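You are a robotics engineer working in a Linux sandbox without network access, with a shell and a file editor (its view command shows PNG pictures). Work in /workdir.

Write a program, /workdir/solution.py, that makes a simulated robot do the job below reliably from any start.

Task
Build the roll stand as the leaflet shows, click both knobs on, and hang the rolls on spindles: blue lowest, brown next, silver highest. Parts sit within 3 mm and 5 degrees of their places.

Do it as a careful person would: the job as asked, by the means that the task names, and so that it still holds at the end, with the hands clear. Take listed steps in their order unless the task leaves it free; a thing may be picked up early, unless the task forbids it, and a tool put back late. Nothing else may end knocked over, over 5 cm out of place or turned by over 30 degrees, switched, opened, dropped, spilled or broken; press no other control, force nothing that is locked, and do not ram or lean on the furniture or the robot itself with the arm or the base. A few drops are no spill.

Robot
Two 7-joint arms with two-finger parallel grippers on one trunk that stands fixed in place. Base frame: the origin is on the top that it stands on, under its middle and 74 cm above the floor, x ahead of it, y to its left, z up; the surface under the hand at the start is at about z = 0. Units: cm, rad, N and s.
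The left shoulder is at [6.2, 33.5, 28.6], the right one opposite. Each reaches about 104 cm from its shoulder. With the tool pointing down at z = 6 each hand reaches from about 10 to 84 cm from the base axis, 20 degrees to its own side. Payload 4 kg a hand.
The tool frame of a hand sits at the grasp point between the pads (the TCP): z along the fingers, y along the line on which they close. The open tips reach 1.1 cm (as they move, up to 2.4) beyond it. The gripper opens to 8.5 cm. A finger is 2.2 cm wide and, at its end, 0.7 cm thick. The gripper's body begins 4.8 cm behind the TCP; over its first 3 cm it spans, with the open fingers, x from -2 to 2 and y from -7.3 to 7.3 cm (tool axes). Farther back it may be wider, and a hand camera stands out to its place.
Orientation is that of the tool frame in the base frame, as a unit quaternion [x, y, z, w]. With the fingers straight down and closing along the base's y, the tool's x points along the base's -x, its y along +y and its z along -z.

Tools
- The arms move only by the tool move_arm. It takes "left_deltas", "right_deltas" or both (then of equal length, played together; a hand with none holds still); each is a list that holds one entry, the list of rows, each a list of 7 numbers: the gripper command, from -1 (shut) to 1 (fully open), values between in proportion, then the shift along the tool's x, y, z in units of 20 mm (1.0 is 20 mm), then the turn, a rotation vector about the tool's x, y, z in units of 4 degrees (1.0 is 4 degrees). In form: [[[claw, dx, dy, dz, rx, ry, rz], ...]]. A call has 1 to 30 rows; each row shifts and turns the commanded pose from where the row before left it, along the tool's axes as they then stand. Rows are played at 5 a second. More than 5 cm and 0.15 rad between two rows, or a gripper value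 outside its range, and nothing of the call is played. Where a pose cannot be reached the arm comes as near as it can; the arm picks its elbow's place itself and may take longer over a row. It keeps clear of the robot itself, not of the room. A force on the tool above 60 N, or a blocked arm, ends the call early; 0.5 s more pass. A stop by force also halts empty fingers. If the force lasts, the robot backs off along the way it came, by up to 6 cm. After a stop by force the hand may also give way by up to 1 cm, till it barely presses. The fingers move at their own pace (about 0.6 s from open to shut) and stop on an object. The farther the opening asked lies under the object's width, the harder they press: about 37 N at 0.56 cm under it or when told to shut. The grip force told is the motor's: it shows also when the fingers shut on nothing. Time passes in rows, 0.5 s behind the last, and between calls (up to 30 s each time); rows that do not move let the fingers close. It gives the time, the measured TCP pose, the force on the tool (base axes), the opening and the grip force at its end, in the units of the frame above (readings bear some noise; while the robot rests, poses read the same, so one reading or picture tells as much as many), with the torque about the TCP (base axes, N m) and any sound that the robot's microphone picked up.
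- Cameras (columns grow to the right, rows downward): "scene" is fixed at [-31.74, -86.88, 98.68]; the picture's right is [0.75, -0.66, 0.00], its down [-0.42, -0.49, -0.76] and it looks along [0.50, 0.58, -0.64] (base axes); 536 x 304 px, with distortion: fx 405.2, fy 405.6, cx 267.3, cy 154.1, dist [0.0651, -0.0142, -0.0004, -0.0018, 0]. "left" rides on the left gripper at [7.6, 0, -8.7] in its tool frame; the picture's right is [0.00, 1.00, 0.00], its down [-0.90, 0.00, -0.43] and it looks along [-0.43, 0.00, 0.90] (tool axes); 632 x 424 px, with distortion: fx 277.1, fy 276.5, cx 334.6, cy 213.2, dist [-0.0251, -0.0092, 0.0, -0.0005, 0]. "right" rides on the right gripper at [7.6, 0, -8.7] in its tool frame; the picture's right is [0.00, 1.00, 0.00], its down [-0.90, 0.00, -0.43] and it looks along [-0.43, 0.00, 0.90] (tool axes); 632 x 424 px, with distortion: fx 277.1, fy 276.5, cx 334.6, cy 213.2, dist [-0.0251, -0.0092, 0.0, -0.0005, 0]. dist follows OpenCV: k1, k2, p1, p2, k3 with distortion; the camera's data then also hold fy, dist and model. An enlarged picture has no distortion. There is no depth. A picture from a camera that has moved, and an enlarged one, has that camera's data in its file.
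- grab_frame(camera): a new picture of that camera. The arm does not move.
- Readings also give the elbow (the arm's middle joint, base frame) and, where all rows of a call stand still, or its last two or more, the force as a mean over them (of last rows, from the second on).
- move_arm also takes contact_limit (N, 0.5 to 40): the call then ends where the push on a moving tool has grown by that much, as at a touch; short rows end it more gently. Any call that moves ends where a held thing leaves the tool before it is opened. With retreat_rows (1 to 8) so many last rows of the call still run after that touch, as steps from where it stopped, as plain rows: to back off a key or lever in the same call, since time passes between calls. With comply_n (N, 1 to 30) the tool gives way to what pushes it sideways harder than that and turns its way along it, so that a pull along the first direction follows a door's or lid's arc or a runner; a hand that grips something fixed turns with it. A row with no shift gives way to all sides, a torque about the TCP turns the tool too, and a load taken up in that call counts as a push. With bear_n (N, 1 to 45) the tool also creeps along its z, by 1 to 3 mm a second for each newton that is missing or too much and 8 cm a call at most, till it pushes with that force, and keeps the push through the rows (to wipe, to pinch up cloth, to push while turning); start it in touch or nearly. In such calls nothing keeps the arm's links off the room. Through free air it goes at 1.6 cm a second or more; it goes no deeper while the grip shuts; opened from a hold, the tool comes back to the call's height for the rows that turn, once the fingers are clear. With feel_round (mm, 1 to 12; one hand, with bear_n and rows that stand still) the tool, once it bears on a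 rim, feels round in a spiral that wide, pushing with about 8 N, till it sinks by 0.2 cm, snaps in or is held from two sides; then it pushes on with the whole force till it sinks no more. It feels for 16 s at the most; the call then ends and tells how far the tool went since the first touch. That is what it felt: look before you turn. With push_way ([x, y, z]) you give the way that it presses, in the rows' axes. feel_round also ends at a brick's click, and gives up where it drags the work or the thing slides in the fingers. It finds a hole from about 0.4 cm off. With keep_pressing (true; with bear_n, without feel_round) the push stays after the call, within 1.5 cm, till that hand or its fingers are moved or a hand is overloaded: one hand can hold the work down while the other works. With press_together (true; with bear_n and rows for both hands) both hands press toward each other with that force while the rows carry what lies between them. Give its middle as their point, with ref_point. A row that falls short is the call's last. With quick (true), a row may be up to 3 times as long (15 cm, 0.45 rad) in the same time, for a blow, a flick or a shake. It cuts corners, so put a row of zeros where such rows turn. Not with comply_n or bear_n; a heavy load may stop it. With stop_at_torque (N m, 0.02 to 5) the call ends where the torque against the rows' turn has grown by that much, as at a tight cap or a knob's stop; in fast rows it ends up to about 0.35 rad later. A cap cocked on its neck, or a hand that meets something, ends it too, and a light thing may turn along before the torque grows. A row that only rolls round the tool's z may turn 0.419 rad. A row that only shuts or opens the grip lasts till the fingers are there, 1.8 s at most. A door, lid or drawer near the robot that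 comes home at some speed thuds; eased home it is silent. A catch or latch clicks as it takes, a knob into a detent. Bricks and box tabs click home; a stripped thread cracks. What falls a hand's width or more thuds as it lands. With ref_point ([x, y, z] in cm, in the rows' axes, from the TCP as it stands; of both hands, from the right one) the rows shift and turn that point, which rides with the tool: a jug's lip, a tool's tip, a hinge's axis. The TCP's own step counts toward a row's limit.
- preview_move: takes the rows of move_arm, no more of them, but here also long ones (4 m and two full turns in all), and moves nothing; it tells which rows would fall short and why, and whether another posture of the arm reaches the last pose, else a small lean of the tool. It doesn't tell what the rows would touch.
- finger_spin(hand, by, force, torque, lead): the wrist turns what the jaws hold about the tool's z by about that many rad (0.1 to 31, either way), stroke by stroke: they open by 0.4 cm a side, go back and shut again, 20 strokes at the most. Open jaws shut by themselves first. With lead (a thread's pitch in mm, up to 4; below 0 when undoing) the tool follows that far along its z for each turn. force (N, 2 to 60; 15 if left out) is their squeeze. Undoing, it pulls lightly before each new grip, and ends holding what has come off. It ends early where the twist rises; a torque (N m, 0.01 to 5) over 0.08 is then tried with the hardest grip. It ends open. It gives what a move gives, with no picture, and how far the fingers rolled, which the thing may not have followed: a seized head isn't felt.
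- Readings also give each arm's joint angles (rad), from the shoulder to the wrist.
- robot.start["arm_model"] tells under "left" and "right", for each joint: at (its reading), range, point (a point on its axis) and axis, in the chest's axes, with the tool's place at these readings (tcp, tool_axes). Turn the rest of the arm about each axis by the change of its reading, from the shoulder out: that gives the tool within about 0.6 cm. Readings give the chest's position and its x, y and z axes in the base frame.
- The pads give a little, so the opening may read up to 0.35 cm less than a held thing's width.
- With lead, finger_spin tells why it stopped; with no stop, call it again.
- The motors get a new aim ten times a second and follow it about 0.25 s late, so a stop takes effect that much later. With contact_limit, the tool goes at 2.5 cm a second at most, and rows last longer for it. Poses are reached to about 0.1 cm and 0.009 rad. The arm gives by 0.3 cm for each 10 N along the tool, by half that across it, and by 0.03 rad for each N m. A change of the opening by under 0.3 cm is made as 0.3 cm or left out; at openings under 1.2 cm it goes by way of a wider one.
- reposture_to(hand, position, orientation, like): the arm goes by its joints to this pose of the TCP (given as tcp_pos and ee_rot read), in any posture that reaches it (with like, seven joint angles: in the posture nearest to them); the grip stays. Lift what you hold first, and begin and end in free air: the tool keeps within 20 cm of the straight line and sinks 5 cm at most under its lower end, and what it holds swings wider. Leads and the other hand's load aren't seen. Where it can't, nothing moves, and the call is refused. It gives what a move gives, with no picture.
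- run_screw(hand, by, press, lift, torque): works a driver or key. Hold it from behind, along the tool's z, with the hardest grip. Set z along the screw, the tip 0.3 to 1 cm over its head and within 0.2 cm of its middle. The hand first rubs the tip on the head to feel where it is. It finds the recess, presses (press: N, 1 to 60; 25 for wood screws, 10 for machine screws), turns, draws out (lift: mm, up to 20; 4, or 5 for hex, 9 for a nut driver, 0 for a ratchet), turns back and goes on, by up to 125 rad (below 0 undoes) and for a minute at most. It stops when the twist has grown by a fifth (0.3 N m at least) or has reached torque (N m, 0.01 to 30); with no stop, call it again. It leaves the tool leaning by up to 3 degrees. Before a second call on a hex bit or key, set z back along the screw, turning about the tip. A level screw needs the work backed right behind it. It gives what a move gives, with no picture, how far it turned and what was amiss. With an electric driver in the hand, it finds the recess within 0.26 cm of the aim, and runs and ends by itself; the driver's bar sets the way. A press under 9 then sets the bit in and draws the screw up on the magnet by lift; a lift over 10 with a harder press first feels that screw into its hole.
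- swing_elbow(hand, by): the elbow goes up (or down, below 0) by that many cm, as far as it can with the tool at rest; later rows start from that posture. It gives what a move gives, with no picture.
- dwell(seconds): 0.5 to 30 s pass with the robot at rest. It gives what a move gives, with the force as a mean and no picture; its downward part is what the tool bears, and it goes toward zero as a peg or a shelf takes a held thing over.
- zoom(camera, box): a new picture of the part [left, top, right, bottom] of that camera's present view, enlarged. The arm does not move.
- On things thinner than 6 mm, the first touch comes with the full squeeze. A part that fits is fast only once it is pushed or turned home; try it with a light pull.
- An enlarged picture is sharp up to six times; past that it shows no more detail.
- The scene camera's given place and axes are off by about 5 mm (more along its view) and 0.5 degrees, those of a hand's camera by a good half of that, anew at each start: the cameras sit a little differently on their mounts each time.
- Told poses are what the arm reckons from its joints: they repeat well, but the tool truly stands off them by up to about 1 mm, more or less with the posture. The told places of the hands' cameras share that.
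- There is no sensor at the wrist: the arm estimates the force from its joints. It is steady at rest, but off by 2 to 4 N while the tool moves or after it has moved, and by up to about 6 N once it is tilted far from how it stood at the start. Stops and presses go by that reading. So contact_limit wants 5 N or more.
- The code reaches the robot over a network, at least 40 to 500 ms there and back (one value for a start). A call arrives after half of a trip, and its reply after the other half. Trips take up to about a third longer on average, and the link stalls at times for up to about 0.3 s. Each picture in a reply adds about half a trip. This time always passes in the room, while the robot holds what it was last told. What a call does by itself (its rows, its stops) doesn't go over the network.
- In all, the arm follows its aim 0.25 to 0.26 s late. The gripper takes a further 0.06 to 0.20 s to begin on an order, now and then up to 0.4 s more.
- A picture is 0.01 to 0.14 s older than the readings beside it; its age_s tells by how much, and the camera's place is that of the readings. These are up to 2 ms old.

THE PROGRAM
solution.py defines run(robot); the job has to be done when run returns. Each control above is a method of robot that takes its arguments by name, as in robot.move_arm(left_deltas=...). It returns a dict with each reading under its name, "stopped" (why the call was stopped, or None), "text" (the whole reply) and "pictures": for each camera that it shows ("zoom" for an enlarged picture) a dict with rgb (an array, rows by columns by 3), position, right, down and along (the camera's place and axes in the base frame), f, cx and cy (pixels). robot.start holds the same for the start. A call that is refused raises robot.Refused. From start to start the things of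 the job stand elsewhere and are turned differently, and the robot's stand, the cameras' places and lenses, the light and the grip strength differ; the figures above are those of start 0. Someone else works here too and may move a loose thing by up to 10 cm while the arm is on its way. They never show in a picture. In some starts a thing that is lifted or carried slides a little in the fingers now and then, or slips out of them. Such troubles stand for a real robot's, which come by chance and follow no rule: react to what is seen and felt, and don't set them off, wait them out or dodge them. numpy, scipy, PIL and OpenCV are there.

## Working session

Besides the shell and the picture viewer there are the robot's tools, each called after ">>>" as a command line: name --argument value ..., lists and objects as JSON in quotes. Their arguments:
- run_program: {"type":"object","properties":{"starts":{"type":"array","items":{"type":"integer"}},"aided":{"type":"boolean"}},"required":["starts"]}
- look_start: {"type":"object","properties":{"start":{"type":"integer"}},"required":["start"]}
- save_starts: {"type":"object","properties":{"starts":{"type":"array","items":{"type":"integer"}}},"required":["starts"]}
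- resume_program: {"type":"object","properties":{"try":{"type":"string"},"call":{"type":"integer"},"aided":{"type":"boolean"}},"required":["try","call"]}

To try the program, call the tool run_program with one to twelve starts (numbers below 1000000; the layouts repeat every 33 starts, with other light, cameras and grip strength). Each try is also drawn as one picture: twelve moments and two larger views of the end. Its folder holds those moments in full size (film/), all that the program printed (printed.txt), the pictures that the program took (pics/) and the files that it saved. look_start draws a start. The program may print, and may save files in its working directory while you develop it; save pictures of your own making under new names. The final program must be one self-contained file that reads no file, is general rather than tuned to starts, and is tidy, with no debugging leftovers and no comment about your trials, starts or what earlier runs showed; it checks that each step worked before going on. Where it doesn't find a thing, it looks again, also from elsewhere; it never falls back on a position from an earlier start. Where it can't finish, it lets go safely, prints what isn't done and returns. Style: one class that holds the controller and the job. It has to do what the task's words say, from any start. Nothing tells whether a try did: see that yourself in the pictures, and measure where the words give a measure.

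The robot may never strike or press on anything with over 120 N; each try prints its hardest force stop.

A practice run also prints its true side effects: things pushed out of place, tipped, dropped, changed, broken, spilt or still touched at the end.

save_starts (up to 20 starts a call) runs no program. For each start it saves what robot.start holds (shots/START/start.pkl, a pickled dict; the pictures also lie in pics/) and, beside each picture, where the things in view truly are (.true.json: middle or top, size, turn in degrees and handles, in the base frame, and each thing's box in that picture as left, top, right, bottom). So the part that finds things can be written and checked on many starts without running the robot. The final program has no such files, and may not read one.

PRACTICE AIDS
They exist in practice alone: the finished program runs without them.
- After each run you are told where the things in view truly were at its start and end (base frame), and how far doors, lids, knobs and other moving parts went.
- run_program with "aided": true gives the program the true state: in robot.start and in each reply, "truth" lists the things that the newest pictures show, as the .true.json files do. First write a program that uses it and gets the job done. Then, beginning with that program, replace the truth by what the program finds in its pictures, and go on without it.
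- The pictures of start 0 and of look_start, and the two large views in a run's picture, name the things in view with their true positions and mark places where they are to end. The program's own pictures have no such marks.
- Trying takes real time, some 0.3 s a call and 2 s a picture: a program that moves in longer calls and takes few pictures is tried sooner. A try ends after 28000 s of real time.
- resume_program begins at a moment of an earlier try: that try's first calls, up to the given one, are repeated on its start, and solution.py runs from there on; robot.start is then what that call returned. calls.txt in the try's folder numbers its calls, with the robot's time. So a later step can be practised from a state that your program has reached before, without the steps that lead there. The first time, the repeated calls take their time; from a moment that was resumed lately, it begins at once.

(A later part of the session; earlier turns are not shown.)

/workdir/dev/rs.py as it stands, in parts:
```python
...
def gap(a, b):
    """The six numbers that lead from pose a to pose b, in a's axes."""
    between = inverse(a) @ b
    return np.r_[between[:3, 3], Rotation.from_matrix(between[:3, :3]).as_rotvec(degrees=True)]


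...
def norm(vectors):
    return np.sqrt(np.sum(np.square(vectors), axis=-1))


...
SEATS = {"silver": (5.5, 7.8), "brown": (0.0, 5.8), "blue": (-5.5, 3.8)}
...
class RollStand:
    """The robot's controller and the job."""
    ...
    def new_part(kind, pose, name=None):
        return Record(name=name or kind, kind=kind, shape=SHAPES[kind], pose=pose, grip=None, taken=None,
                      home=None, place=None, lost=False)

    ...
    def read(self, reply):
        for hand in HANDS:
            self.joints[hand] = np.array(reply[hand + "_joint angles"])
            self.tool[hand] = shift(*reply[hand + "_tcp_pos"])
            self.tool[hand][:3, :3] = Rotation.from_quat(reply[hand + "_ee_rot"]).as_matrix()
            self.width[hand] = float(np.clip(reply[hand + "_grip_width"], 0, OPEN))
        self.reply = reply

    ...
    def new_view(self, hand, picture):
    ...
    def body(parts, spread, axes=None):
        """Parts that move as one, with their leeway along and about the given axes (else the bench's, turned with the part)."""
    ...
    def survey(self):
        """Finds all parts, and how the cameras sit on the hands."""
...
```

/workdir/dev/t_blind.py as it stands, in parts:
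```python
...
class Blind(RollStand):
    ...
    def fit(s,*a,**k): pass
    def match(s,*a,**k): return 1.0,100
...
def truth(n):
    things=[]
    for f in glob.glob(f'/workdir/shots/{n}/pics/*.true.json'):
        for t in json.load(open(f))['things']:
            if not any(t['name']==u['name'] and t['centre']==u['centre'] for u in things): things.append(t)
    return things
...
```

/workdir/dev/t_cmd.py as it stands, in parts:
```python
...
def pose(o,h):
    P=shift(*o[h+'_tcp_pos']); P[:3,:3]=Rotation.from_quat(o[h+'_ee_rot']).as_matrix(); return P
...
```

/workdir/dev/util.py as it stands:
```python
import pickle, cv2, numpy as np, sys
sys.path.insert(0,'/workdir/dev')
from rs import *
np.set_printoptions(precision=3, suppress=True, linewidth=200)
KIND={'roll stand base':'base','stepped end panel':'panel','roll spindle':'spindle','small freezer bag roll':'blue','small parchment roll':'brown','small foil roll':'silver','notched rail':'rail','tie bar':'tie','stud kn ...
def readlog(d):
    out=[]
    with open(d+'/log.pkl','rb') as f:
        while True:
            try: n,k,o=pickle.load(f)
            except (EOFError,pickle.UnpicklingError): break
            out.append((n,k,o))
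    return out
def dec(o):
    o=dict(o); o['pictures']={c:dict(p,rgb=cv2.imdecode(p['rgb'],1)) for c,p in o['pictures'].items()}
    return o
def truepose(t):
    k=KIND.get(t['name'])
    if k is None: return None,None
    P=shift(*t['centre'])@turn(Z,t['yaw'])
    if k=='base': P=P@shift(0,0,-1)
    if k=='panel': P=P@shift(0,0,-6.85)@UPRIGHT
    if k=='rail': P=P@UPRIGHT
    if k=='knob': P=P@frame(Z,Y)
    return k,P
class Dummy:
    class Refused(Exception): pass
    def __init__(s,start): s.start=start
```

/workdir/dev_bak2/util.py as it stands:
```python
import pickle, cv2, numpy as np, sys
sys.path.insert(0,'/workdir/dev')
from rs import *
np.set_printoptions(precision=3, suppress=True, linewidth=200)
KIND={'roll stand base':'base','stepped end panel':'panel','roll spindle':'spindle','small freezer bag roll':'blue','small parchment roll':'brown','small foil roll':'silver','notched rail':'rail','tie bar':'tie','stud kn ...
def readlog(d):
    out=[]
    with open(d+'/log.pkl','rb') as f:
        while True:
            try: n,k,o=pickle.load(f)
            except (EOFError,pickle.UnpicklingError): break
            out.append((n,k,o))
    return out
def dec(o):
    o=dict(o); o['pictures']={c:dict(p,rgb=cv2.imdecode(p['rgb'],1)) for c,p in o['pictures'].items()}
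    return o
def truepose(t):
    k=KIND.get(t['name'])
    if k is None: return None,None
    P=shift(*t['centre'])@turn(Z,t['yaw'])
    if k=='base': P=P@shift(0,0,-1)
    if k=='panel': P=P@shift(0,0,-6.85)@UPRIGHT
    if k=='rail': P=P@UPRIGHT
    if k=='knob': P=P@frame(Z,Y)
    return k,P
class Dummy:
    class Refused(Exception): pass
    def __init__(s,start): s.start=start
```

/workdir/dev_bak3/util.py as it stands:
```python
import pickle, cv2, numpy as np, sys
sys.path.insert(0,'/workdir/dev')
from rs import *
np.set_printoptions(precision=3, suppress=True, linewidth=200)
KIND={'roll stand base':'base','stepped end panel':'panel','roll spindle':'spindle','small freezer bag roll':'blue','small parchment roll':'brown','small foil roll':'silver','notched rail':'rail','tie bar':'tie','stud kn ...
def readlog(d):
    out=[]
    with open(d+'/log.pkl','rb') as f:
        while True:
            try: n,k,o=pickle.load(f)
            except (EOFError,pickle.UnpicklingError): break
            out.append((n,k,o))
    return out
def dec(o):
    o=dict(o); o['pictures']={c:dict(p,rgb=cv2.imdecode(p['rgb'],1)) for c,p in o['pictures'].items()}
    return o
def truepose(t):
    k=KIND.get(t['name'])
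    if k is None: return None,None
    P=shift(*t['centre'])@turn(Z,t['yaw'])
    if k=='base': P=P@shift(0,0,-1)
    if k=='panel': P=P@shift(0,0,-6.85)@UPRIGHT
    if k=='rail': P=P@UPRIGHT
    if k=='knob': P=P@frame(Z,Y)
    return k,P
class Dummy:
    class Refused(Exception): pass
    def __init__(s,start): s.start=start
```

>>> run_program --starts '[104,34]'

```text
start 104: the program ran to its end; ended at 754 s after 453 calls; force stops 0; side effects: none; picture: runs/020_start104/film.png
truly, at the start (base frame, cm): roll stand base middle [36.6, 13.7, 1.0], turned -96.0 degrees; stepped end panel middle [44.5, 45.0, 8.9], turned -90.0 degrees; stepped end panel middle [49.2, 45.0, 8.9], turned -90.0 degrees; roll spindle middle [28.7, -22.0, 2.6], turned -90.0 degrees; small freezer bag roll middle [32.0, 45.0, 3.8], turned -90.0 degrees; roll spindle middle [33.5, -22.0, 2.6], turned -90.0 degrees; small parchment roll middle [39.3, 45.0, 3.9], turned -90.0 degrees; roll spindle middle [38.3, -22.0, 2.6], turned -90.0 degrees; small foil roll middle [16.8, 50.5, 1.7], turned -89.0 degrees; notched rail middle [48.8, -22.0, 2.5], turned -90.0 degrees; tie bar middle [43.6, -22.0, 2.3], turned -90.0 degrees; stud knob middle [15.1, -19.8, 1.1], turned -119.0 degrees; stud knob middle [15.5, -6.9, 1.1], turned 91.0 degrees; grey draining board middle [36.0, 45.0, 1.8], turned -90.0 degrees; roll stand leaflet middle [62.5, 11.5, 13.3], turned -90.0 degrees; grey draining board middle [36.0, -22.0, 1.2], turned -90.0 degrees
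truly, at the end (base frame, cm): roll stand base middle [36.6, 13.7, 1.0], turned -96.0 degrees; stepped end panel middle [37.7, 25.0, 8.9], turned 174.0 degrees; stepped end panel middle [35.4, 2.5, 8.9], turned 174.0 degrees; roll spindle middle [42.0, 13.5, 6.3], turned 84.0 degrees; small freezer bag roll middle [41.8, 13.3, 5.7], turned -96.0 degrees; roll spindle middle [36.5, 14.0, 8.3], turned -96.0 degrees; small parchment roll middle [36.4, 13.9, 7.7], turned -96.0 degrees; roll spindle middle [31.1, 14.2, 10.3], turned -96.0 degrees; small foil roll middle [31.1, 14.3, 9.7], turned -96.0 degrees; notched rail middle [45.7, 12.8, 4.7], turned 84.0 degrees; tie bar middle [27.3, 14.7, 15.1], turned -96.0 degrees; stud knob middle [26.1, 3.4, 16.6], turned -115.0 degrees; stud knob middle [28.4, 25.9, 16.6], turned 106.0 degrees; roll stand leaflet middle [62.5, 11.5, 13.3], turned -90.0 degrees; grey draining board middle [36.0, -22.0, 1.2], turned -90.0 degrees; grey draining board middle [36.0, 45.0, 1.8], turned -90.0 degrees
t hand.
stand 0.3 [-0.03  0.05  0.05 -0.21  0.07 -0.04]
brown 0.75 [39.4 44.9  4. ]
brown left 1.62 524.8
 pick brown left [ 0.11 -0.05  0.2   0.   -0.63 -0.13] 0.71 50
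  (0.33 4.21 5.1)  (0.43 4.16 7.9)  hand [-0.1   0.08  0.04 -1.06 -0.05] 0.76
spindle right 1.69 541.4
 pick spindle 3 right [ 0.07 -0.04  0.04  0.    0.1  -0.04] 0.3 33
  hand [ 0.08  0.08 -0.14  0.02 -0.07] 0.20
  hand [-0.08  0.07  0.46  1.07  0.03] 0.62 [ 0.03  0.07 -0.08 -0.19  0.07] 0.25
  hand [ 0.    0.    0.01 -0.1   0.02] 0.62 [-0.03 -0.    0.05  0.09  0.  ] 0.25
  begun 0.66 0.66 None
  hand [-0.02 -0.   -0.02  0.35 -0.07] 0.65 [ 0.01  0.01 -0.03  1.84 -0.15] 0.14
  thread [-0.11  0.03  0.42  0.   -2.11  0.07] [0.3, -4.0, -1.6]
  hang 27.0 0.3 591.6
  hand [-0.09  0.   -0.05 -0.48 -0.02] 0.50 [ 0.07 -0.06  0.04 -0.03  0.06] 0.43
  hand [-0.07  0.01 -0.05 -0.38 -0.  ] 0.51 [-0.03  0.02  0.08 -0.04 -0.05] 0.23
  hand [-0.11  0.01 -0.06 -0.45 -0.  ] 0.64 [ 0.04 -0.02  0.04 -0.11  0.03] 0.15
  lower -0.04 [2.2, -1.1, -0.2] False 0.14
  confirm brown 0.57 0.29 [ 0.14  0.12  0.09  0.5  -0.7   0.07]
  confirm spindle 3 0.42 0.3 [0.26 0.08 0.   0.5  0.37 0.05]
# 378 blue
blue left 3.01 615.1
 pick blue left [-0.01 -0.16  0.2   0.   -0.59  0.06] 0.68 50
  (0.33 4.05 16.1)Trouble: the blue slipped out of the left hand.
stand 0.28 [ 0.02  0.06  0.05 -0.18  0.01  0.04]
blue 0.72 [32.1 45.   3.7]
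blue left 2.98 655.3
 pick blue left [ 0.05 -0.04  0.22 -0.   -0.31 -0.04] 0.68 50
  (0.33 4.05 16.2)  hand [-0.06  0.08 -0.23 -0.72 -0.03] 0.41
spindle right 2.1 674.8
 pick spindle 2 right [-0.1  -0.11 -0.04 -0.    0.14 -0.08] 0.51 34
  hand [ 0.02  0.08 -0.05 -0.21 -0.36] 0.32
  hand [ 0.04  0.07 -0.16  0.37 -0.04] 0.47 [ 0.01  0.08  0.02 -4.89  0.1 ] 0.31
  hand [ 0.04 -0.   -0.02  0.04  0.04] 0.43 [-0.03  0.01  0.03 -0.04 -0.05] 0.30
  begun 0.34 0.34 None
  hand [ 0.09  0.01 -0.07 -0.1  -0.14] 0.45 [-0.05 -0.02  0.18 -0.42 -0.13] 0.15
  thread [-0.12 -0.04 -0.16 -0.    0.09  0.08] [0.6, -2.4, -1.3]
  hang 27.0 2.5 730.7
  hand [-0.22 -0.   -0.02 -0.6   0.03] 0.56 [-0.    0.01  0.04 -0.12 -0.08] 0.39
  hand [-0.24 -0.   -0.09 -0.71  0.07] 0.55 [ 0.01 -0.1   0.04  0.    0.08] 0.42
  hand [-0.25 -0.01 -0.14 -0.66  0.07] 0.57 [ 0.02  0.06  0.03 -0.17 -0.02] 0.31
  lower -0.03 [0.6, -1.1, -1.4] False 0.08
  confirm blue 0.68 0.24 [ 0.06  0.19 -0.03  0.43 -0.36  0.21]
  confirm spindle 2 0.44 0.3 [ 0.28  0.1   0.01  0.43 -0.04 -0.  ]
The stand is built and the three rolls hang on it.
1460 1338 753.3

start 34: the program ran to its end; ended at 329 s after 194 calls; force stops 0; side effects: none; picture: runs/020_start34/film.png
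truly, at the start (base frame, cm): roll stand base middle [27.3, 18.8, 1.0], turned -92.0 degrees; stepped end panel middle [40.7, 52.0, 8.9], turned -99.0 degrees; stepped end panel middle [45.3, 51.2, 8.9], turned -99.0 degrees; roll spindle middle [28.7, -13.4, 2.6], turned -90.0 degrees; small freezer bag roll middle [28.3, 53.9, 3.8], turned -99.0 degrees; roll spindle middle [33.5, -13.4, 2.6], turned -90.0 degrees; small parchment roll middle [35.6, 52.8, 3.9], turned -99.0 degrees; roll spindle middle [38.3, -13.4, 2.6], turned -90.0 degrees; small foil roll middle [12.9, 51.0, 2.3], turned 111.0 degrees; notched rail middle [48.8, -13.4, 2.5], turned -90.0 degrees; tie bar middle [43.6, -13.4, 2.3], turned -90.0 degrees; stud knob middle [12.5, -11.3, 1.1], turned -23.0 degrees; stud knob middle [21.4, -5.9, 2.1], turned 41.0 degrees; grey draining board middle [36.0, -13.4, 1.2], turned -90.0 degrees; grey draining board middle [32.3, 53.3, 1.8], turned -99.0 degrees; roll stand leaflet middle [62.6, 23.0, 13.3], turned -91.0 degrees
truly, at the end (base frame, cm): roll stand base middle [27.3, 18.8, 1.0], turned -92.0 degrees; stepped end panel middle [26.9, 7.6, 8.9], turned 178.0 degrees; stepped end panel middle [27.6, 30.2, 8.9], turned 178.0 degrees; roll spindle middle [28.8, -13.3, 2.6], turned -90.0 degrees; small freezer bag roll middle [28.4, 53.9, 3.8], turned -99.0 degrees; roll spindle middle [33.6, -13.4, 2.6], turned -90.0 degrees; small parchment roll middle [35.6, 52.8, 3.9], turned -99.0 degrees; roll spindle middle [38.4, -13.4, 2.6], turned -90.0 degrees; small foil roll middle [12.9, 51.0, 2.3], turned 111.0 degrees; notched rail middle [36.5, 18.6, 4.7], turned -92.0 degrees; tie bar middle [18.0, 19.3, 15.1], turned -92.0 degrees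; stud knob middle [12.5, -11.3, 1.1], turned -23.0 degrees; stud knob middle [17.6, 8.0, 16.6], turned -63.0 degrees; roll stand leaflet middle [62.6, 23.0, 13.3], turned -91.0 degrees; grey draining board middle [36.1, -13.4, 1.2], turned -90.0 degrees
.18 [ 0.11  0.07  0.06 -0.17 -0.27 -0.21]
# 69 rail
rail right 1.22 130.0
 pick rail right [-0.46  0.36  0.09 -0.02 -0.07  0.  ] 0.64 51
Trouble: the right hand has no proper hold on the rail (2.41).
stand 0.43 [ 0.08 -0.06  0.03 -0.    0.16  0.11]
rail 0.52 [ 48.9 -13.4   2.4]
rail left 0.4 163.6
 pick rail left [-0.   -0.11 -0.07  0.02 -0.13 -0.25] 0.66 55
  hand [ 0.02  0.14 -0.12  0.8   0.17] 0.66
  hand [ 0.03  0.14 -0.07  0.27  0.17] 0.34 [ 0.01 -0.08  0.05 -0.01  0.15] 0.46
  hand [0.03 0.13 0.05 1.2  0.26] 0.38 [-0.    0.03  0.04  0.06 -0.16] 0.47
  lower -0.29 [1.1, 2.2, -0.5] False
  hand [ 0.02  0.14 -0.09  0.39  0.21] 0.31 [-0.06  0.03  0.02  0.11 -0.01] 0.44
  misfit 0.19
  confirm rail 0.53 0.12 [ 0.05 -0.1  -0.02  0.13  0.07 -0.02]
# 110 tie
tie right 1.29 196.0
 pick tie right [-0.09 -0.16  0.15  0.02 -0.15 -0.04] 0.7 61
  hand [-0.03  0.09  0.    0.37  0.21] 0.69
  hand [-0.04  0.09 -0.01  0.42  0.23] 0.47 [-0.02 -0.07  0.03 -0.02  0.09] 0.31
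  hand [-0.04  0.09  0.    0.4   0.26] 0.49 [-0.09 -0.02 -0.02 -0.   -0.12] 0.34
  lower 0.57 [0.2, 0.7, 1.7] True
  feel [ 0.05 -0.04  0.19 -0.02  0.32  0.  ]
  hand [-0.    0.08 -0.03  0.28  0.2 ] 0.56 [-0.   -0.02 -0.07  0.03 -0.09] 0.39
  misfit 0.18
  confirm tie 0.61 0.1 [ 0.02  0.02 -0.08  0.07 -0.06  0.07]
# 135 knob
knob right 0.95 232.3
 pick knob 2 right [ 0.18 -0.26  0.13 -0.29  0.    0.01] 0.49 13
  hand [-0.06  0.07  0.1  -1.96 -0.  ] 0.34
  hand [-0.06  0.06  0.07 -1.48 -0.  ] 0.29 [-0.03 -0.03 -0.04 -0.03  0.16] 0.16
Trouble: the stand is not where it was.
stand 0.35 [0.12 0.06 0.01 0.02 0.05 0.23]
  hand [-0.01  0.06  0.   -2.11 -0.  ] 0.33 [-0.2  -0.08  0.04  0.15 -0.1 ] 0.50
  hand [ 0.03  0.05 -0.04 -1.04 -0.  ] 0.30 [-0.    0.03  0.05  0.13  0.01] 0.54
  hand [ 0.03  0.05 -0.04 -1.04 -0.  ] 0.30 [-0.01  0.03  0.02  0.21 -0.01] 0.53
  ([0. 0.] 1.03)  ([-0.15  0.  ] 1.18)  ([0.15 0.  ] 0.16)  push 0.4546969894270596 [0.8, 1.3, 15.5] snap
  confirm knob 2 0.51 0.15 [ 0.14 -0.05 -0.02 -0.   -0.38  0.21]
# 177 knob
Trouble: no hand can take the knob.
stand 0.36 [ 0.21  0.07 -0.03 -0.06  0.04  0.05]
Trouble: no hand can take the knob.
stand 0.4 [-0.05  0.02 -0.01  0.12  0.11  0.05]
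Trouble: no hand can take the knob.
stand 0.4 [ 0.05 -0.04 -0.02  0.03 -0.   -0.  ]
Trouble: no hand can take the knob.
stand 0.4 [-0.07  0.04 -0.05 -0.03  0.21 -0.  ]
Trouble: no hand can take the knob.
Giving up: the knob could not be put in its place. Not in place: knob, silver, brown, blue.
578 481 329.1
```

```bash
cd /workdir; cat /tmp/top.txt | head -20; head -120 runs/020_start104/printed.txt | cut -c1-170
```

```text
  PID USER      PR  NI    VIRT    RES    SHR S  %CPU  %MEM     TIME+ COMMAND
    1 root      10 -10   65484  13460  10076 S   0.0   0.3   0:33.13 process_a+
    2 root      20   0       0      0      0 S   0.0   0.0   0:00.00 kthreadd
    3 root      20   0       0      0      0 S   0.0   0.0   0:00.00 pool_work+
    4 root       0 -20       0      0      0 I   0.0   0.0   0:00.00 kworker/R+
    5 root       0 -20       0      0      0 I   0.0   0.0   0:00.00 kworker/R+
  PID USER      PR  NI    VIRT    RES    SHR S  %CPU  %MEM     TIME+ COMMAND
 4143 agent     20   0  505176 198944  53984 R  98.3   4.9   0:02.75 python3.13
 3891 root      20   0       0      0      0 I   4.9   0.0   0:02.88 kdamond.0
    1 root      10 -10   68404  15804  10076 S   0.0   0.4   0:33.47 process_a+
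    2 root      20   0       0      0      0 S   0.0   0.0   0:00.00 kthreadd
    3 root      20   0       0      0      0 S   0.0   0.0   0:00.00 pool_work+
  PID USER      PR  NI    VIRT    RES    SHR S  %CPU  %MEM     TIME+ COMMAND
 4143 agent     20   0  521184 215552  54048 R  99.0   5.3   1:02.50 python3.13
    1 root      10 -10   67812  15212  10076 S   0.0   0.4   0:33.62 process_a+
    2 root      20   0       0      0      0 S   0.0   0.0   0:00.00 kthreadd
    3 root      20   0       0      0      0 S   0.0   0.0   0:00.00 pool_work+
    4 root       0 -20       0      0      0 I   0.0   0.0   0:00.00 kworker/R+
  PID USER      PR  NI    VIRT    RES    SHR S  %CPU  %MEM     TIME+ COMMAND
    1 root      10 -10   67812  15224  10076 S   0.0   0.4   0:33.83 process_a+
base 0.53 [36.5 13.5 -0.3]
tie 0.68 [ 43.6 -22.1   2.4]
rail 0.65 [ 48.9 -21.9   2.6]
spindle 1 0.49 [ 38.3 -22.    2.6]
spindle 2 0.48 [ 28.7 -22.    2.6]
spindle 3 0.48 [ 33.5 -22.    2.6]
blue 0.58 [32.  45.   3.8]
brown 0.75 [39.3 45.   4. ]
panel 1 0.49 [44.5 45.   2. ]
panel 2 0.47 [49.2 45.   1.9]
left tray 0.29 [36.  45.1 -0.1]
right tray 0.5 [ 36. -22.   0.]
knob 1 0.57 [ 15.1 -19.8   1.2]
knob 2 0.57 [15.5 -6.9  1.2]
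silver 0.43 [16.8 50.4  1.7]
facing [1.4 1.1 1.1 0.7 0.7 0.8 3.2 1.5 2.9] [1.8 1.3 0.4 0.9 0.8 0.7 4.7 1.9 3.1]
# 19 panel
panel left 1.46 40.8
 pick panel 1 left [ 0.05  0.07 -0.   -0.19 -0.03 -0.01] 0.45 74
  hand [-0.03  0.07 -0.05  0.01 -0.15] 0.54
  hand [-0.01  0.06 -0.08 -0.48 -0.17] 0.40 [-0.06  0.01 -0.01  0.02  0.06] 0.57
  hand [-0.02  0.07 -0.05 -0.33 -0.1 ] 0.47 [-0.02 -0.    0.01 -0.01 -0.02] 0.53
  lower 1.0 [-1.5, -0.3, 1.7] True
  feel [-0.08  0.08 -0.07  0.11  0.54 -0.01]
  hand [-0.    0.06 -0.08 -0.93 -0.04] 0.46 [ 0.   -0.03  0.07  0.03 -0.13] 0.52
  misfit 0.15
  confirm panel 1 0.48 0.12 [ 0.07  0.05 -0.06 -0.13  0.    0.06]
# 43 panel
panel left 1.21 103.2
 pick panel 2 left [ 0.13  0.02  0.   -0.2  -0.14  0.02] 0.48 74
  hand [ 0.05  0.07 -0.1   0.07 -0.09] 0.54
  hand [ 0.04  0.06  0.53 -0.01 -0.01] 0.46 [ 0.05  0.11  0.05 -0.1   0.09] 0.57
  hand [ 0.05  0.06  0.49 -0.31 -0.02] 0.50 [-0.06  0.   -0.   -0.06 -0.07] 0.56
  lower 0.14 [0.1, -0.4, 1.1] True
  hand [ 0.05  0.06  0.49 -0.55  0.05] 0.49 [-0.01 -0.03 -0.01 -0.06 -0.06] 0.56
  misfit 0.16
  confirm panel 2 0.42 0.08 [ 0.03  0.02  0.03 -0.13 -0.18  0.12]
# 66 rail
rail right 1.14 133.5
 pick rail right [ 0.12 -0.04 -0.1  -0.13  0.03  0.04] 0.72 56
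  hand [-0.07  0.1  -0.05  0.36  0.1 ] 0.69
  hand [-0.03  0.1   0.03 -0.15  0.05] 0.55 [ 0.06  0.11  0.06  0.02 -0.09] 0.60
  hand [-0.03  0.1   0.06 -0.45  0.07] 0.56 [ 0.01  0.    0.1  -0.02 -0.08] 0.60
  lower -0.17 [0.1, -2.6, 5.3] False
  hand [-0.01  0.1   0.14 -0.73  0.08] 0.59 [-0.01  0.03  0.07 -0.07  0.02] 0.56
  misfit 0.34
  confirm rail 0.46 0.35 [-0.02 -0.34  0.   -0.24  0.13  0.02]
# 92 tie
tie right 0.78 172.0
 pick tie right [-0.06 -0.09  0.08 -0.03 -0.2  -0.1 ] 0.67 67
  hand [-0.07  0.08  0.05  0.51  0.05] 0.70
  hand [-0.06  0.08  0.05  0.37  0.04] 0.64 [ 0.07 -0.06  0.02 -0.18 -0.09] 0.51
  hand [-0.06  0.08  0.05  0.33  0.05] 0.65 [-0.07 -0.01  0.07 -0.08  0.02] 0.30
  lower -0.05 [0.2, -1.6, 6.5] False
  hand [-0.05  0.09  0.06  0.2   0.03] 0.65 [ 0.01 -0.01  0.03  0.04 -0.09] 0.47
  misfit 0.06
  confirm tie 0.6 0.07 [-0.01 -0.03 -0.04 -0.14  0.07  0.02]
# 112 knob
knob left 0.7 199.1
 pick knob 1 left [-0.06  0.06  0.01 -0.21 -0.03  0.01] 0.53 13
  hand [-0.05  0.06 -0.01 -1.11  0.  ] 0.35
  hand [-0.08  0.06  0.07 -1.09  0.  ] 0.32 [-0.03 -0.14  0.02  0.14  0.16] 0.13
Trouble: the stand is not where it was.
stand 0.36 [-0.03 -0.08  0.05 -0.08  0.23  0.14]
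  hand [-0.06  0.04  0.03 -0.82  0.  ] 0.33 [ 0.05 -0.05  0.    0.01 -0.03] 0.13
  hand [-0.02  0.07 -0.01 -1.06  0.  ] 0.26 [-0.02  0.02 -0.02  0.07  0.04] 0.12
  ([0. 0.] 1.09)  ([-0.15  0.  ] 1.21)  ([0.15 0.  ] 1.06)  ([-0.07 -0.13] 1.21)  ([-0.07  0.13] 1.20)  ([ 0.07 -0.13] 1.09)  ([0.07 0.13] 1.20)  ([-0.22 -0.13] 1.20)  ([
stand 0.37 [-0.02  0.08  0.09  0.19 -0.17 -0.1 ]
  hand [-0.07  0.05 -0.03 -1.65  0.  ] 0.31 [-0.   -0.01 -0.02 -0.03  0.  ] 0.13
  hand [-0.07  0.05 -0.02 -0.94  0.  ] 0.28 [-0.01  0.1  -0.01 -0.03  0.04] 0.12
  ([0. 0.] 0.07)  push 0.14284729949311625 [-3.0, 1.8, 24.3] snap
  confirm knob 1 0.48 0.22 [ 0.2  -0.07  0.07  0.01 -0.25 -0.05]
# 210 knob
knob left 0.66 350.1
 pick knob 2 left [-0.07  0.1  -0.02 -0.19 -0.1   0.01] 0.51 13
  hand [-0.06  0.07 -0.   -0.88  0.  ] 0.34
  hand [-0.07  0.06 -0.14 -1.16  0.  ] 0.30 [-0.08 -0.11  0.09  0.01  0.06] 0.32
  hand [-0.06  0.06 -0.15 -1.    0.  ] 0.26 [-0.01  0.07  0.05  0.03  0.01] 0.31
  ([0. 0.] 0.99)  ([-0.15  0.  ] 1.11)  ([0.15 0.  ] 1.01)  ([-0.07 -0.13] 0.07)  push 0.2359605835113534 [-6.7, -2.4, 27.0] snap
  confirm knob 2 0.52 0.1 [ 0.03 -0.08  0.06  0.13 -0.09 -0.04]
# 239 silver
silver left 3.15 389.1
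 pick silver left [ 0.01 -0.01  0.05  0.    0.05  0.12] 0.42 49
  (0.33 3.45 7.7)  hand [ 0.02  0.07  0.02  0.2  -0.06] 0.42
spindle right 1.71 410.8
 pick spindle 1 right [ 0.07 -0.04  0.02  0.    0.08  0.02] 0.38 34
  hand [ 0.07  0.07 -0.05  0.05 -0.3 ] 0.26
  hand [ 0.03  0.05  0.01 -0.16  0.12] 0.48 [ 0.18  0.07 -0.16 -4.49 -0.56] 0.34 SLID
  hand [-0.03  0.01  0.01  0.64 -0.13] 0.45 [-0.02  0.02 -0.02 -0.18 -0.13] 0.33
  begun 0.55 0.54 None
  hand [ 0.05 -0.01  0.01 -0.29  0.07] 0.66 [ 0.07  0.01 -0.14  0.73 -0.  ] 0.23
  thread [-0.12  0.04  0.43  0.   -0.97  0.27] [2.0, -1.3, 0.9]
  hang 54.0 0.3 460.4
  hand [-0.03  0.01  0.06 -0.06 -0.12] 0.43 [ 0.09 -0.08  0.    0.02  0.1 ] 0.47
  hand [-0.03  0.01  0.   -0.61 -0.1 ] 0.34 [-0.04  0.05 -0.02 -0.08  0.01] 0.44
  hand [-0.1   0.02  0.02 -0.57 -0.12] 0.36 [-0.04 -0.07 -0.02 -0.03 -0.11] 0.19
  lower -0.1 [4.1, -0.9, -1.5] False 0.19
  confirm silver 0.37 0.05 [-0.04 -0.01  0.01  0.43 -0.1   0.09]
  confirm spindle 1 0.23 0.15 [-0.04  0.09 -0.07  0.43 -0.08 -0.05]
# 296 brown
brown left 1.62 486.8
 pick brown left [ 0.03 -0.06  0.14  0.   -0.87  0.06] 0.71 50
  (0.33 4.21 4.9)  (0.43 4.16 7.4)  (0.53 4.16 9.8)Trouble: the brown slipped out of the left hand.
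stand 0.3 [-0.03  0.05  0.05 -0.21  0.07 -0.04]
brown 0.75 [39.4 44.9  4. ]
brown left 1.62 524.8
 pick brown left [ 0.11 -0.05  0.2   0.   -0.63 -0.13] 0.71 50
  (0.33 4.21 5.1)  (0.43 4.16 7.9)  hand [-0.1   0.08  0.04 -1.06 -0.05] 0.76
spindle right 1.69 541.4
 pick spindle 3 right [ 0.07 -0.04  0.04  0.    0.1  -0.04] 0.3 33
  hand [ 0.08  0.08 -0.14  0.02 -0.07] 0.20
  hand [-0.08  0.07  0.46  1.07  0.03] 0.62 [ 0.03  0.07 -0.08 -0.19  0.07] 0.25
  hand [ 0.    0.    0.01 -0.1   0.02] 0.62 [-0.03 -0.    0.05  0.09  0.  ] 0.25
  begun 0.66 0.66 None
  hand [-0.02 -0.   -0.02  0.35 -0.07] 0.65 [ 0.01  0.01 -0.03  1.84 -0.15] 0.14
  thread [-0.11  0.03  0.42  0.   -2.11  0.07] [0.3, -4.0, -1.6]
  hang 27.0 0.3 591.6
  hand [-0.09  0.   -0.05 -0.48 -0.02] 0.50 [ 0.07 -0.06  0.04 -0.03  0.06] 0.43
  hand [-0.07  0.01 -0.05 -0.38 -0.  ] 0.51 [-0.03  0.02  0.08 -0.04 -0.05] 0.23
  hand [-0.11  0.01 -0.06 -0.45 -0.  ] 0.64 [ 0.04 -0.02  0.04 -0.11  0.03] 0.15
```

View /workdir/runs/020_start104/film.png

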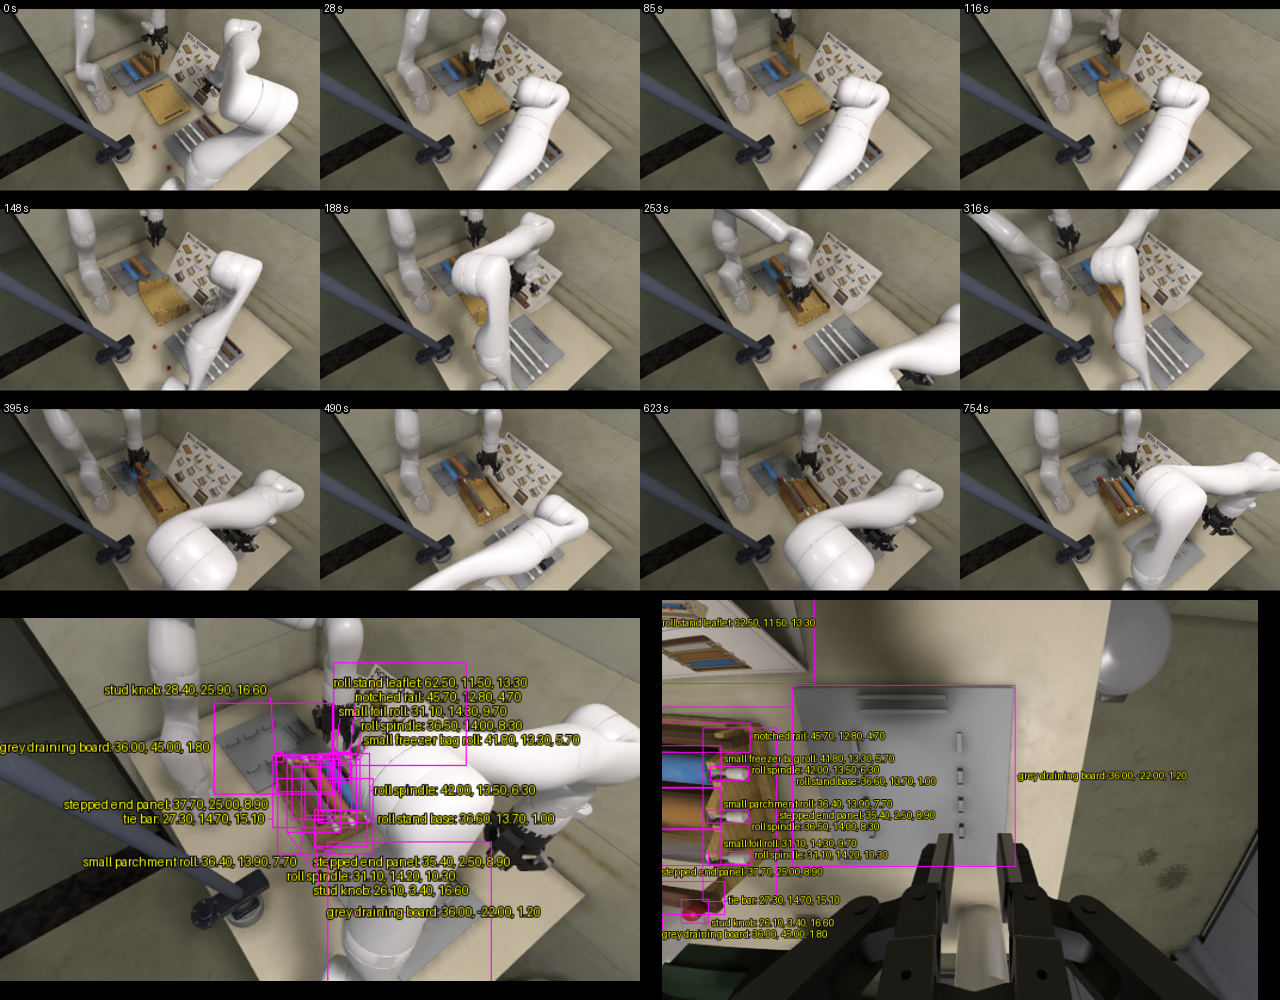

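```bash
cd /workdir/dev; cat calls.py; python3 calls.py 020_start104 300 316 | cut -c1-260; python3 calls.py 020_start104 380 394 | cut -c1-260
```

```text
from util import *
d=sys.argv[1]; a,b=int(sys.argv[2]),int(sys.argv[3])
L=readlog('/workdir/runs/'+d)
for i,(n,k,o) in list(enumerate(L))[a:b]:
    if isinstance(o,str): print(i,n,'REFUSED',o[:200]); continue
    if n=='grab_frame': print(i,'pic',k['camera']); continue
    h='left' if 'left_deltas' in k or k.get('hand')=='left' else 'right'
    rows=np.array(k[h+'_deltas'][0]) if n=='move_arm' else np.zeros((0,7))
    opt={x:y for x,y in k.items() if 'deltas' not in x and n=='move_arm'}
    print(i,n[:4],h[0],len(rows),'g%.2f'%((rows[-1,0]+1)*4.25) if len(rows) else '',(rows[:,1:4].sum(0)*2).round(2),opt or '','t',o['t'],o[h+'_tcp_pos'],'F',o[h+'_force'],'w',o[h+'_grip_width'],o[h+'_grasp_force'],(o['stopped'] or '')[:70],o.get('heard',''))
300 move l 2 g5.90 [-0.11  0.1   1.77]  t 494.2 [39.39, 45.87, 10.5] F [-0.6, -0.7, 0.9] w 5.89 0.1  
301 move l 10 g5.90 [-0.04 -0.04  4.98] {'contact_limit': 10} t 496.9 [39.37, 45.88, 5.53] F [-0.8, -1.4, 1.4] w 5.89 0.0  
302 move l 1 g4.60 [0. 0. 0.]  t 497.9 [39.39, 45.89, 5.55] F [-1.0, -1.4, 1.4] w 4.55 0.2  
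303 move l 1 g3.97 [0. 0. 0.]  t 498.9 [39.38, 45.89, 5.55] F [-1.0, -1.4, 1.5] w 4.21 4.9  
304 move l 1 g4.60 [0. 0. 0.]  t 500.0 [39.38, 45.89, 5.55] F [-0.7, -1.3, 1.4] w 4.55 0.0  
305 move l 1 g3.87 [0. 0. 0.]  t 501.0 [39.39, 45.89, 5.56] F [-0.7, -1.3, 1.6] w 4.16 7.4  
306 move l 1 g4.60 [0. 0. 0.]  t 502.0 [39.39, 45.89, 5.55] F [-0.7, -1.2, 1.2] w 4.65 0.0  
307 move l 1 g3.77 [0. 0. 0.]  t 503.0 [39.39, 45.89, 5.56] F [-0.5, -1.2, 2.2] w 4.16 9.8  
308 move l 3 g3.77 [ 0.02 -0.01 -2.  ]  t 504.2 [39.32, 45.9, 7.62] F [-1.1, -0.6, 0.5] w 4.23 0.1  
309 move l 1 g4.83 [0. 0. 0.]  t 505.2 [39.32, 45.89, 7.52] F [-0.4, -0.3, 0.4] w 4.83 0.1  
310 move l 14 g4.83 [-0.  0. -7.] {'contact_limit': 25} t 508.7 [39.35, 45.83, 14.56] F [0.1, -0.1, -0.3] w 4.83 0.1  
311 move l 12 g4.83 [-27.96  -5.59 -17.99]  t 511.9 [36.28, 15.49, 30.97] F [0.0, 0.6, 1.3] w 4.83 0.0  
312 pic left
313 move l 13 g4.83 [-0.05  2.25 -0.06]  t 515.4 [38.23, 14.61, 31.04] F [-0.6, -1.2, 1.2] w 4.83 0.1  
314 pic left
315 move l 15 g4.83 [27.91 -9.69 13.63]  t 520.7 [38.65, 46.08, 24.91] F [0.3, -1.4, 1.0] w 4.83 0.2  
380 move l 13 g5.70 [ 20.4  -26.55  12.13]  t 625.9 [31.92, 45.86, 12.48] F [1.2, -0.2, 0.0] w 5.75 0.1  
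381 pic left
382 move l 2 g5.70 [-0.03  0.23  1.7 ]  t 627.1 [32.12, 45.79, 10.8] F [-0.1, -1.6, 1.3] w 5.75 0.1  
383 move l 11 g5.70 [0.04 0.03 5.02] {'contact_limit': 10} t 629.9 [32.14, 45.84, 5.77] F [0.4, -1.0, 2.4] w 5.75 0.0  
384 move l 1 g4.40 [0. 0. 0.]  t 631.1 [32.15, 45.85, 5.77] F [0.5, -1.0, 2.4] w 4.44 0.2  
385 move l 1 g3.77 [0. 0. 0.]  t 632.9 [32.14, 45.85, 5.77] F [1.0, -1.4, 1.4] w 4.05 16.1  
386 move l 3 g3.77 [ 0.01  0.01 -2.  ]  t 634.2 [32.11, 45.89, 7.77] F [0.5, -0.5, -0.6] w 3.75 0.0 stopped in row 3 (left hand): the held thing left the tool; the comman 
387 move l 1 g4.35 [0. 0. 0.]  t 635.2 [32.11, 45.88, 7.77] F [0.4, -0.6, -0.9] w 4.37 0.1  
388 move l 15 g4.35 [-0.  0. -7.] {'contact_limit': 25} t 638.8 [32.03, 45.85, 14.85] F [0.5, -0.1, -0.2] w 4.37 0.0  
389 move l 13 g4.35 [-28.13   1.62 -18.65]  t 642.1 [36.29, 15.47, 31.08] F [-0.2, 0.9, 0.2] w 4.37 0.1  
390 pic left
391 move l 13 g4.35 [-0.06  2.18  0.06]  t 645.6 [38.3, 14.73, 30.91] F [-2.6, 0.5, 2.1] w 4.37 0.1  
392 pic left
393 move l 15 g4.35 [ 25.79 -17.57  12.96]  t 651.2 [31.42, 45.96, 24.95] F [0.8, -1.1, 1.1] w 4.37 0.0  
```

```bash
cd /workdir; head -48 runs/020_start34/printed.txt | cut -c1-170
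```

```text
base 0.52 [27.3 19.3  0.3]
tie 0.53 [ 43.6 -13.5   2.2]
rail 0.56 [ 49.4 -13.1   1.4]
spindle 1 0.41 [ 38.4 -13.4   1.9]
spindle 2 0.4 [ 33.6 -13.3   1.9]
spindle 3 0.4 [ 28.7 -13.4   1.9]
blue 0.5 [28.3 53.9  3.9]
brown 0.57 [35.6 52.8  4. ]
panel 1 0.39 [45.3 51.3  2.3]
panel 2 0.37 [40.7 52.   2.3]
left tray 0.35 [32.4 53.4  0. ]
right tray 0.35 [ 36.2 -13.3  -0.2]
knob 1 0.5 [ 12.3 -11.2   0.4]
knob 2 0.41 [21.3 -5.8  1.8]
silver 0.32 [13.  51.2  2.6]
facing [ 1.6  2.5  0.7  1.3 20.   1.1  3.2  1.6  3. ] [ 1.9  1.3  0.6  1.3 20.   1.   7.4  2.8  5.5]
# 18 panel
panel left 1.53 35.0
 pick panel 2 left [-0.01  0.   -0.22 -0.32  0.08  0.02] 0.41 76
  hand [-0.05  0.13  0.02  0.2   0.07] 0.52
  hand [-0.04  0.14  0.03 -0.17  0.09] 0.42 [-0.13  0.03 -0.04 -0.01  0.  ] 0.60
  hand [-0.05  0.13  0.03 -0.03  0.13] 0.46 [-0.02 -0.03  0.03 -0.03  0.09] 0.61
  lower -0.0 [0.0, -0.3, -0.8] True
  hand [-0.04  0.14  0.03 -0.2   0.13] 0.46 [-0.01 -0.04  0.03 -0.02  0.04] 0.62
  misfit 0.09
  confirm panel 2 0.39 0.06 [-0.02  0.02  0.03 -0.18 -0.16 -0.13]
# 45 panel
panel left 2.61 97.5
 pick panel 1 left [ 0.04 -0.   -0.13 -0.07  0.1   0.13] 0.41 71
  hand [-0.02  0.14 -0.   -0.07  0.15] 0.49
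  hand [-0.02  0.15  0.02 -0.39  0.13] 0.40 [-0.02  0.07 -0.04 -0.03  0.11] 0.44
  hand [-0.02  0.15  0.02 -0.35  0.11] 0.43 [ 0.02  0.06  0.01 -0.03 -0.16] 0.42
  lower 0.72 [1.1, -1.0, -1.3] True
  feel [-0.14 -0.06  0.07 -0.22 -0.11  0.  ]
  hand [-0.03  0.15 -0.01 -0.32  0.19] 0.45 [ 0.01 -0.05 -0.   -0.03 -0.02] 0.46
  misfit 0.22
  confirm panel 1 0.4 0.18 [ 0.11  0.07  0.06 -0.17 -0.27 -0.21]
# 69 rail
rail right 1.22 130.0
 pick rail right [-0.46  0.36  0.09 -0.02 -0.07  0.  ] 0.64 51
Trouble: the right hand has no proper hold on the rail (2.41).
stand 0.43 [ 0.08 -0.06  0.03 -0.    0.16  0.11]
rail 0.52 [ 48.9 -13.4   2.4]
rail left 0.4 163.6
 pick rail left [-0.   -0.11 -0.07  0.02 -0.13 -0.25] 0.66 55
  hand [ 0.02  0.14 -0.12  0.8   0.17] 0.66
  hand [ 0.03  0.14 -0.07  0.27  0.17] 0.34 [ 0.01 -0.08  0.05 -0.01  0.15] 0.46
  hand [0.03 0.13 0.05 1.2  0.26] 0.38 [-0.    0.03  0.04  0.06 -0.16] 0.47
```

```bash
cd /workdir/dev; cat > t_survey.py <<'EOF'
"""Survey on logged pictures against the truth."""
from util import *
import glob, json, io, contextlib, time
from multiprocessing import Pool
from t_blind import truth
def logged(d, most=14):
    L=readlog(d); last=L[0][2]; out=[]
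    for n,k,o in L[1:]:
        if n=='grab_frame':
            out.append((k['camera'],last,dec(o)['pictures'][k['camera']]))
            if len(out)>=most: break
        elif isinstance(o,dict) and 'left_tcp_pos' in o:
            last=o
            if min(o['left_grip_width'],o['right_grip_width'])<8: break
    return dec(L[0][2]),out
def run_survey(d):
    start,pics=logged(d); j=RollStand(Dummy(start)); j.views=[]
    def glance(hand,*a,**k):
        for i,(h,reply,pic) in enumerate(pics):
            if h==hand:
                pics.pop(i); j.read(reply); j.views.append(j.new_view(h,pic)); return j.views[-1:]
        return []
    j.glance=glance
    out=io.StringIO(); err=''
    with contextlib.redirect_stdout(out):
        try: j.survey()
        except Trouble as e: err=str(e)
    return j,err,out.getvalue()
def one(d):
    t0=time.time(); j,err,out=run_survey(d); n=int(d.split('start')[1])%33; T=[truepose(t) for t in truth(n)]; s=''; worst=0
    for p in j.parts.values():
        c=[P for k,P in T if k==p.kind]
        if not c: continue
        e=min((p.pose[:3,3]-P[:3,3] for P in c),key=norm)
        s+=' %s(%.1f %.1f %.1f)'%(p.kind[:2],*e) if norm(e)>.25 else ''
    return d.split('/')[-1]+' '+err+' %ds '%(time.time()-t0)+' '.join(str(gap(np.eye(4),m).round(2)) for m in j.mount.values())+'\n   '+s
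if __name__=='__main__':
    ds=[d for d in sorted(glob.glob('/workdir/runs/*_start*')) if d.split('/')[-1][:3] in sys.argv[1:] or d.split('/')[-1] in sys.argv[1:]]
    with Pool(2) as p:
        for s in p.imap(one,ds): print(s,flush=True)
EOF
OMP_NUM_THREADS=1 timeout 570 python3 t_survey.py 020 012 011 010
```

```text
010_start45 the panel 2 is nowhere to be seen 24s [ 0.04 -0.19 -0.4   0.35  0.22  0.13] [ 0.11 -0.02  0.22  0.22  0.18 -0.06]
    ra(0.2 -0.0 -0.2) br(-0.1 -0.2 0.5)
010_start47 the silver is nowhere to be seen 22s [-0.02 -0.03 -0.35 -0.47  0.03 -0.27] [ 0.13  0.04 -0.35  0.18  0.02  0.  ]
    bl(0.2 0.1 -0.5) br(0.2 -0.2 0.2) pa(5.1 -2.2 -0.5)
010_start48  14s [ 0.16  0.09  0.02  0.14 -0.02  0.28] [ 0.11  0.29 -0.62 -0.17  0.14  0.21]
    si(-0.1 0.1 -0.5)
010_start60 the panel 2 is nowhere to be seen 25s [-0.02  0.1   0.32 -0.2  -0.05 -0.27] [-0.15  0.08 -0.02 -0.14  0.53 -0.01]
    br(-0.1 -0.0 0.5)
011_start38  14s [-0.04  0.06 -0.21 -0.24 -0.09  0.1 ] [ 0.05 -0.1  -0.28 -0.29  0.17  0.22]
    ra(0.0 0.1 0.4) kn(-0.0 0.2 -0.1) kn(0.1 0.0 0.7) si(-0.2 0.0 -0.4)
011_start66  13s [-0.16 -0.33 -0.31  0.2  -0.15  0.18] [ 0.05  0.19 -0.27 -0.3  -0.11  0.07]
    kn(-2.2 18.8 -0.1)
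012_start68  19s [ 0.14 -0.56 -0.53 -0.21  0.04  0.1 ] [-0.13  0.35 -0.17 -0.21 -0.07 -0.1 ]
   
012_start71  13s [-0.    0.13  0.16 -0.25 -0.34 -0.13] [ 0.1   0.09 -0.81 -0.04  0.15 -0.19]
   
020_start104  13s [-0.24  0.   -1.   -0.02  0.06 -0.35] [ 0.1  -0.29 -0.3  -0.2   0.19  0.09]
   
020_start34  14s [-0.15  0.15  0.39  0.01  0.02  0.14] [ 0.1   0.04 -0.21  0.37 -0.   -0.18]
    ra(0.5 0.4 -1.0) sp(0.1 -0.0 -0.6) sp(0.1 -0.0 -0.5) sp(0.0 0.0 -0.6) kn(-0.2 0.1 -0.7) kn(-0.1 0.2 -0.3) si(0.1 0.2 0.3)
```

```bash
cd /workdir/dev; cat > t_mount.py <<'EOF'
"""Mounts fitted with all parts pinned at their true places."""
from t_survey import *
def one(d):
    start,pics=logged(d,9); j=RollStand(Dummy(start)); n=int(d.split('start')[1])%33
    views=[]
    for h,reply,pic in pics: j.read(reply); views.append(j.new_view(h,pic))
    for i,t in enumerate(truth(n)):
        k,P=truepose(t)
        if k and k not in SEATS and k!='knob': j.parts[str(i)]=j.new_part(k,P)
    bodies=[j.body([p],(.03,.03,.03,.05,.05,.3)) for p in j.parts.values()]
    j.fit(bodies,views,views,mounts=True,blurs=(.6,.4,.3,.2,.1,.05))
    return d.split('/')[-1]+' '+' '.join(str(gap(np.eye(4),m).round(2)) for m in j.mount.values())+' '+' '.join('%s%.2f'%(p.kind[:2],j.match(p,views)[0]) for p in j.parts.values())
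if __name__=='__main__':
    ds=[d for d in sorted(glob.glob('/workdir/runs/*_start*')) if d.split('/')[-1][:3] in sys.argv[1:]]
    with Pool(2) as p:
        for s in p.imap(one,ds): print(s,flush=True)
EOF
OMP_NUM_THREADS=1 timeout 570 python3 t_mount.py 020 012 011 010; python3 - <<'EOF'
from t_blind import truth
for t in truth(5): print(t['name'],t['size'],t['centre'],t.get('foot_top_z'))
EOF
```

```text
010_start45 [ 0.03 -0.28 -0.38  0.23  0.23  0.16] [ 0.11 -0.11  0.19  0.12  0.18 -0.05] ba0.60 pa0.46 pa0.43 sp0.46 sp0.45 sp0.43 ra0.53 ti0.68
010_start47 [-0.02  0.04 -0.39 -0.33 -0.02 -0.23] [ 0.11  0.02 -0.34  0.24 -0.02  0.02] ba0.56 pa0.44 pa0.44 sp0.42 sp0.42 sp0.40 ra0.54 ti0.61
010_start48 [ 0.21  0.09  0.02  0.12 -0.06  0.35] [ 0.11  0.22 -0.68 -0.26  0.1   0.28] ba0.55 pa0.44 pa0.42 sp0.44 sp0.44 sp0.40 ra0.51 ti0.60
010_start60 [ 0.05  0.09  0.27 -0.16 -0.13 -0.28] [-0.1   0.04 -0.06 -0.15  0.49 -0.04] ba0.61 pa0.50 pa0.52 sp0.47 sp0.45 sp0.45 ra0.57 ti0.68
011_start38 [ 0.12  0.1  -0.15 -0.21 -0.26  0.18] [ 0.05  0.03 -0.17 -0.12  0.17  0.26] ba0.61 pa0.52 pa0.50 sp0.45 sp0.43 sp0.46 ra0.58 ti0.62
011_start66 [-0.15 -0.34 -0.35  0.19 -0.21  0.13] [ 0.04  0.17 -0.29 -0.29 -0.15  0.  ] ba0.60 pa0.50 pa0.48 sp0.43 sp0.44 sp0.46 ra0.55 ti0.63
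012_start68 [ 0.19 -0.61 -0.5  -0.3  -0.03  0.12] [-0.1   0.36 -0.16 -0.23 -0.13 -0.07] ba0.61 pa0.46 pa0.50 sp0.44 sp0.43 sp0.45 ra0.58 ti0.68
012_start71 [ 0.04  0.11  0.22 -0.27 -0.42 -0.07] [ 0.1   0.11 -0.77  0.01  0.12 -0.16] ba0.63 pa0.51 pa0.50 sp0.47 sp0.45 sp0.45 ra0.60 ti0.65
020_start104 [-0.21 -0.01 -1.   -0.04  0.02 -0.33] [ 0.11 -0.27 -0.3  -0.15  0.18  0.1 ] ba0.63 pa0.50 pa0.49 sp0.49 sp0.46 sp0.47 ra0.61 ti0.67
020_start34 [-0.22  0.08  0.3  -0.18  0.07  0.09] [ 0.07 -0.15 -0.34  0.05  0.01 -0.25] ba0.59 pa0.45 pa0.45 sp0.41 sp0.42 sp0.43 ra0.56 ti0.64
roll stand base [27.0, 22.0, 2.0] [36.6, 13.7, 1.0] [0.0, 2.0]
stepped end panel [21.0, 1.2, 15.7] [44.5, 45.0, 8.9] [1.0, 16.7]
stepped end panel [21.0, 1.2, 15.7] [49.2, 45.0, 8.9] [1.0, 16.7]
roll spindle [29.0, 1.6, 1.6] [28.7, -22.0, 2.6] [1.7, 3.5]
small freezer bag roll [20.0, 4.1, 4.1] [32.0, 45.0, 3.8] [1.8, 5.9]
roll spindle [29.0, 1.6, 1.6] [33.5, -22.0, 2.6] [1.7, 3.5]
small parchment roll [20.0, 4.3, 4.3] [39.3, 45.0, 3.9] [1.8, 6.1]
roll spindle [29.0, 1.6, 1.6] [38.3, -22.0, 2.6] [1.7, 3.5]
small foil roll [20.0, 3.5, 3.5] [16.8, 50.5, 1.7] [0.0, 3.5]
notched rail [26.6, 1.0, 3.0] [48.8, -22.0, 2.5] [1.0, 4.0]
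tie bar [26.6, 2.8, 1.0] [43.6, -22.0, 2.3] [1.8, 2.8]
stud knob [2.1, 2.1, 2.1] [15.1, -19.8, 1.1] [0.0, 2.1]
stud knob [2.1, 2.1, 2.1] [15.5, -6.9, 1.1] [0.0, 2.1]
grey draining board [30.0, 30.0, 2.4] [36.0, -22.0, 1.2] [0.0, 2.4]
grey draining board [30.0, 30.0, 3.5] [36.0, 45.0, 1.8] [0.0, 3.5]
roll stand leaflet [42.0, 19.3, 26.5] [62.5, 11.5, 13.3] [0.0, 26.5]
```

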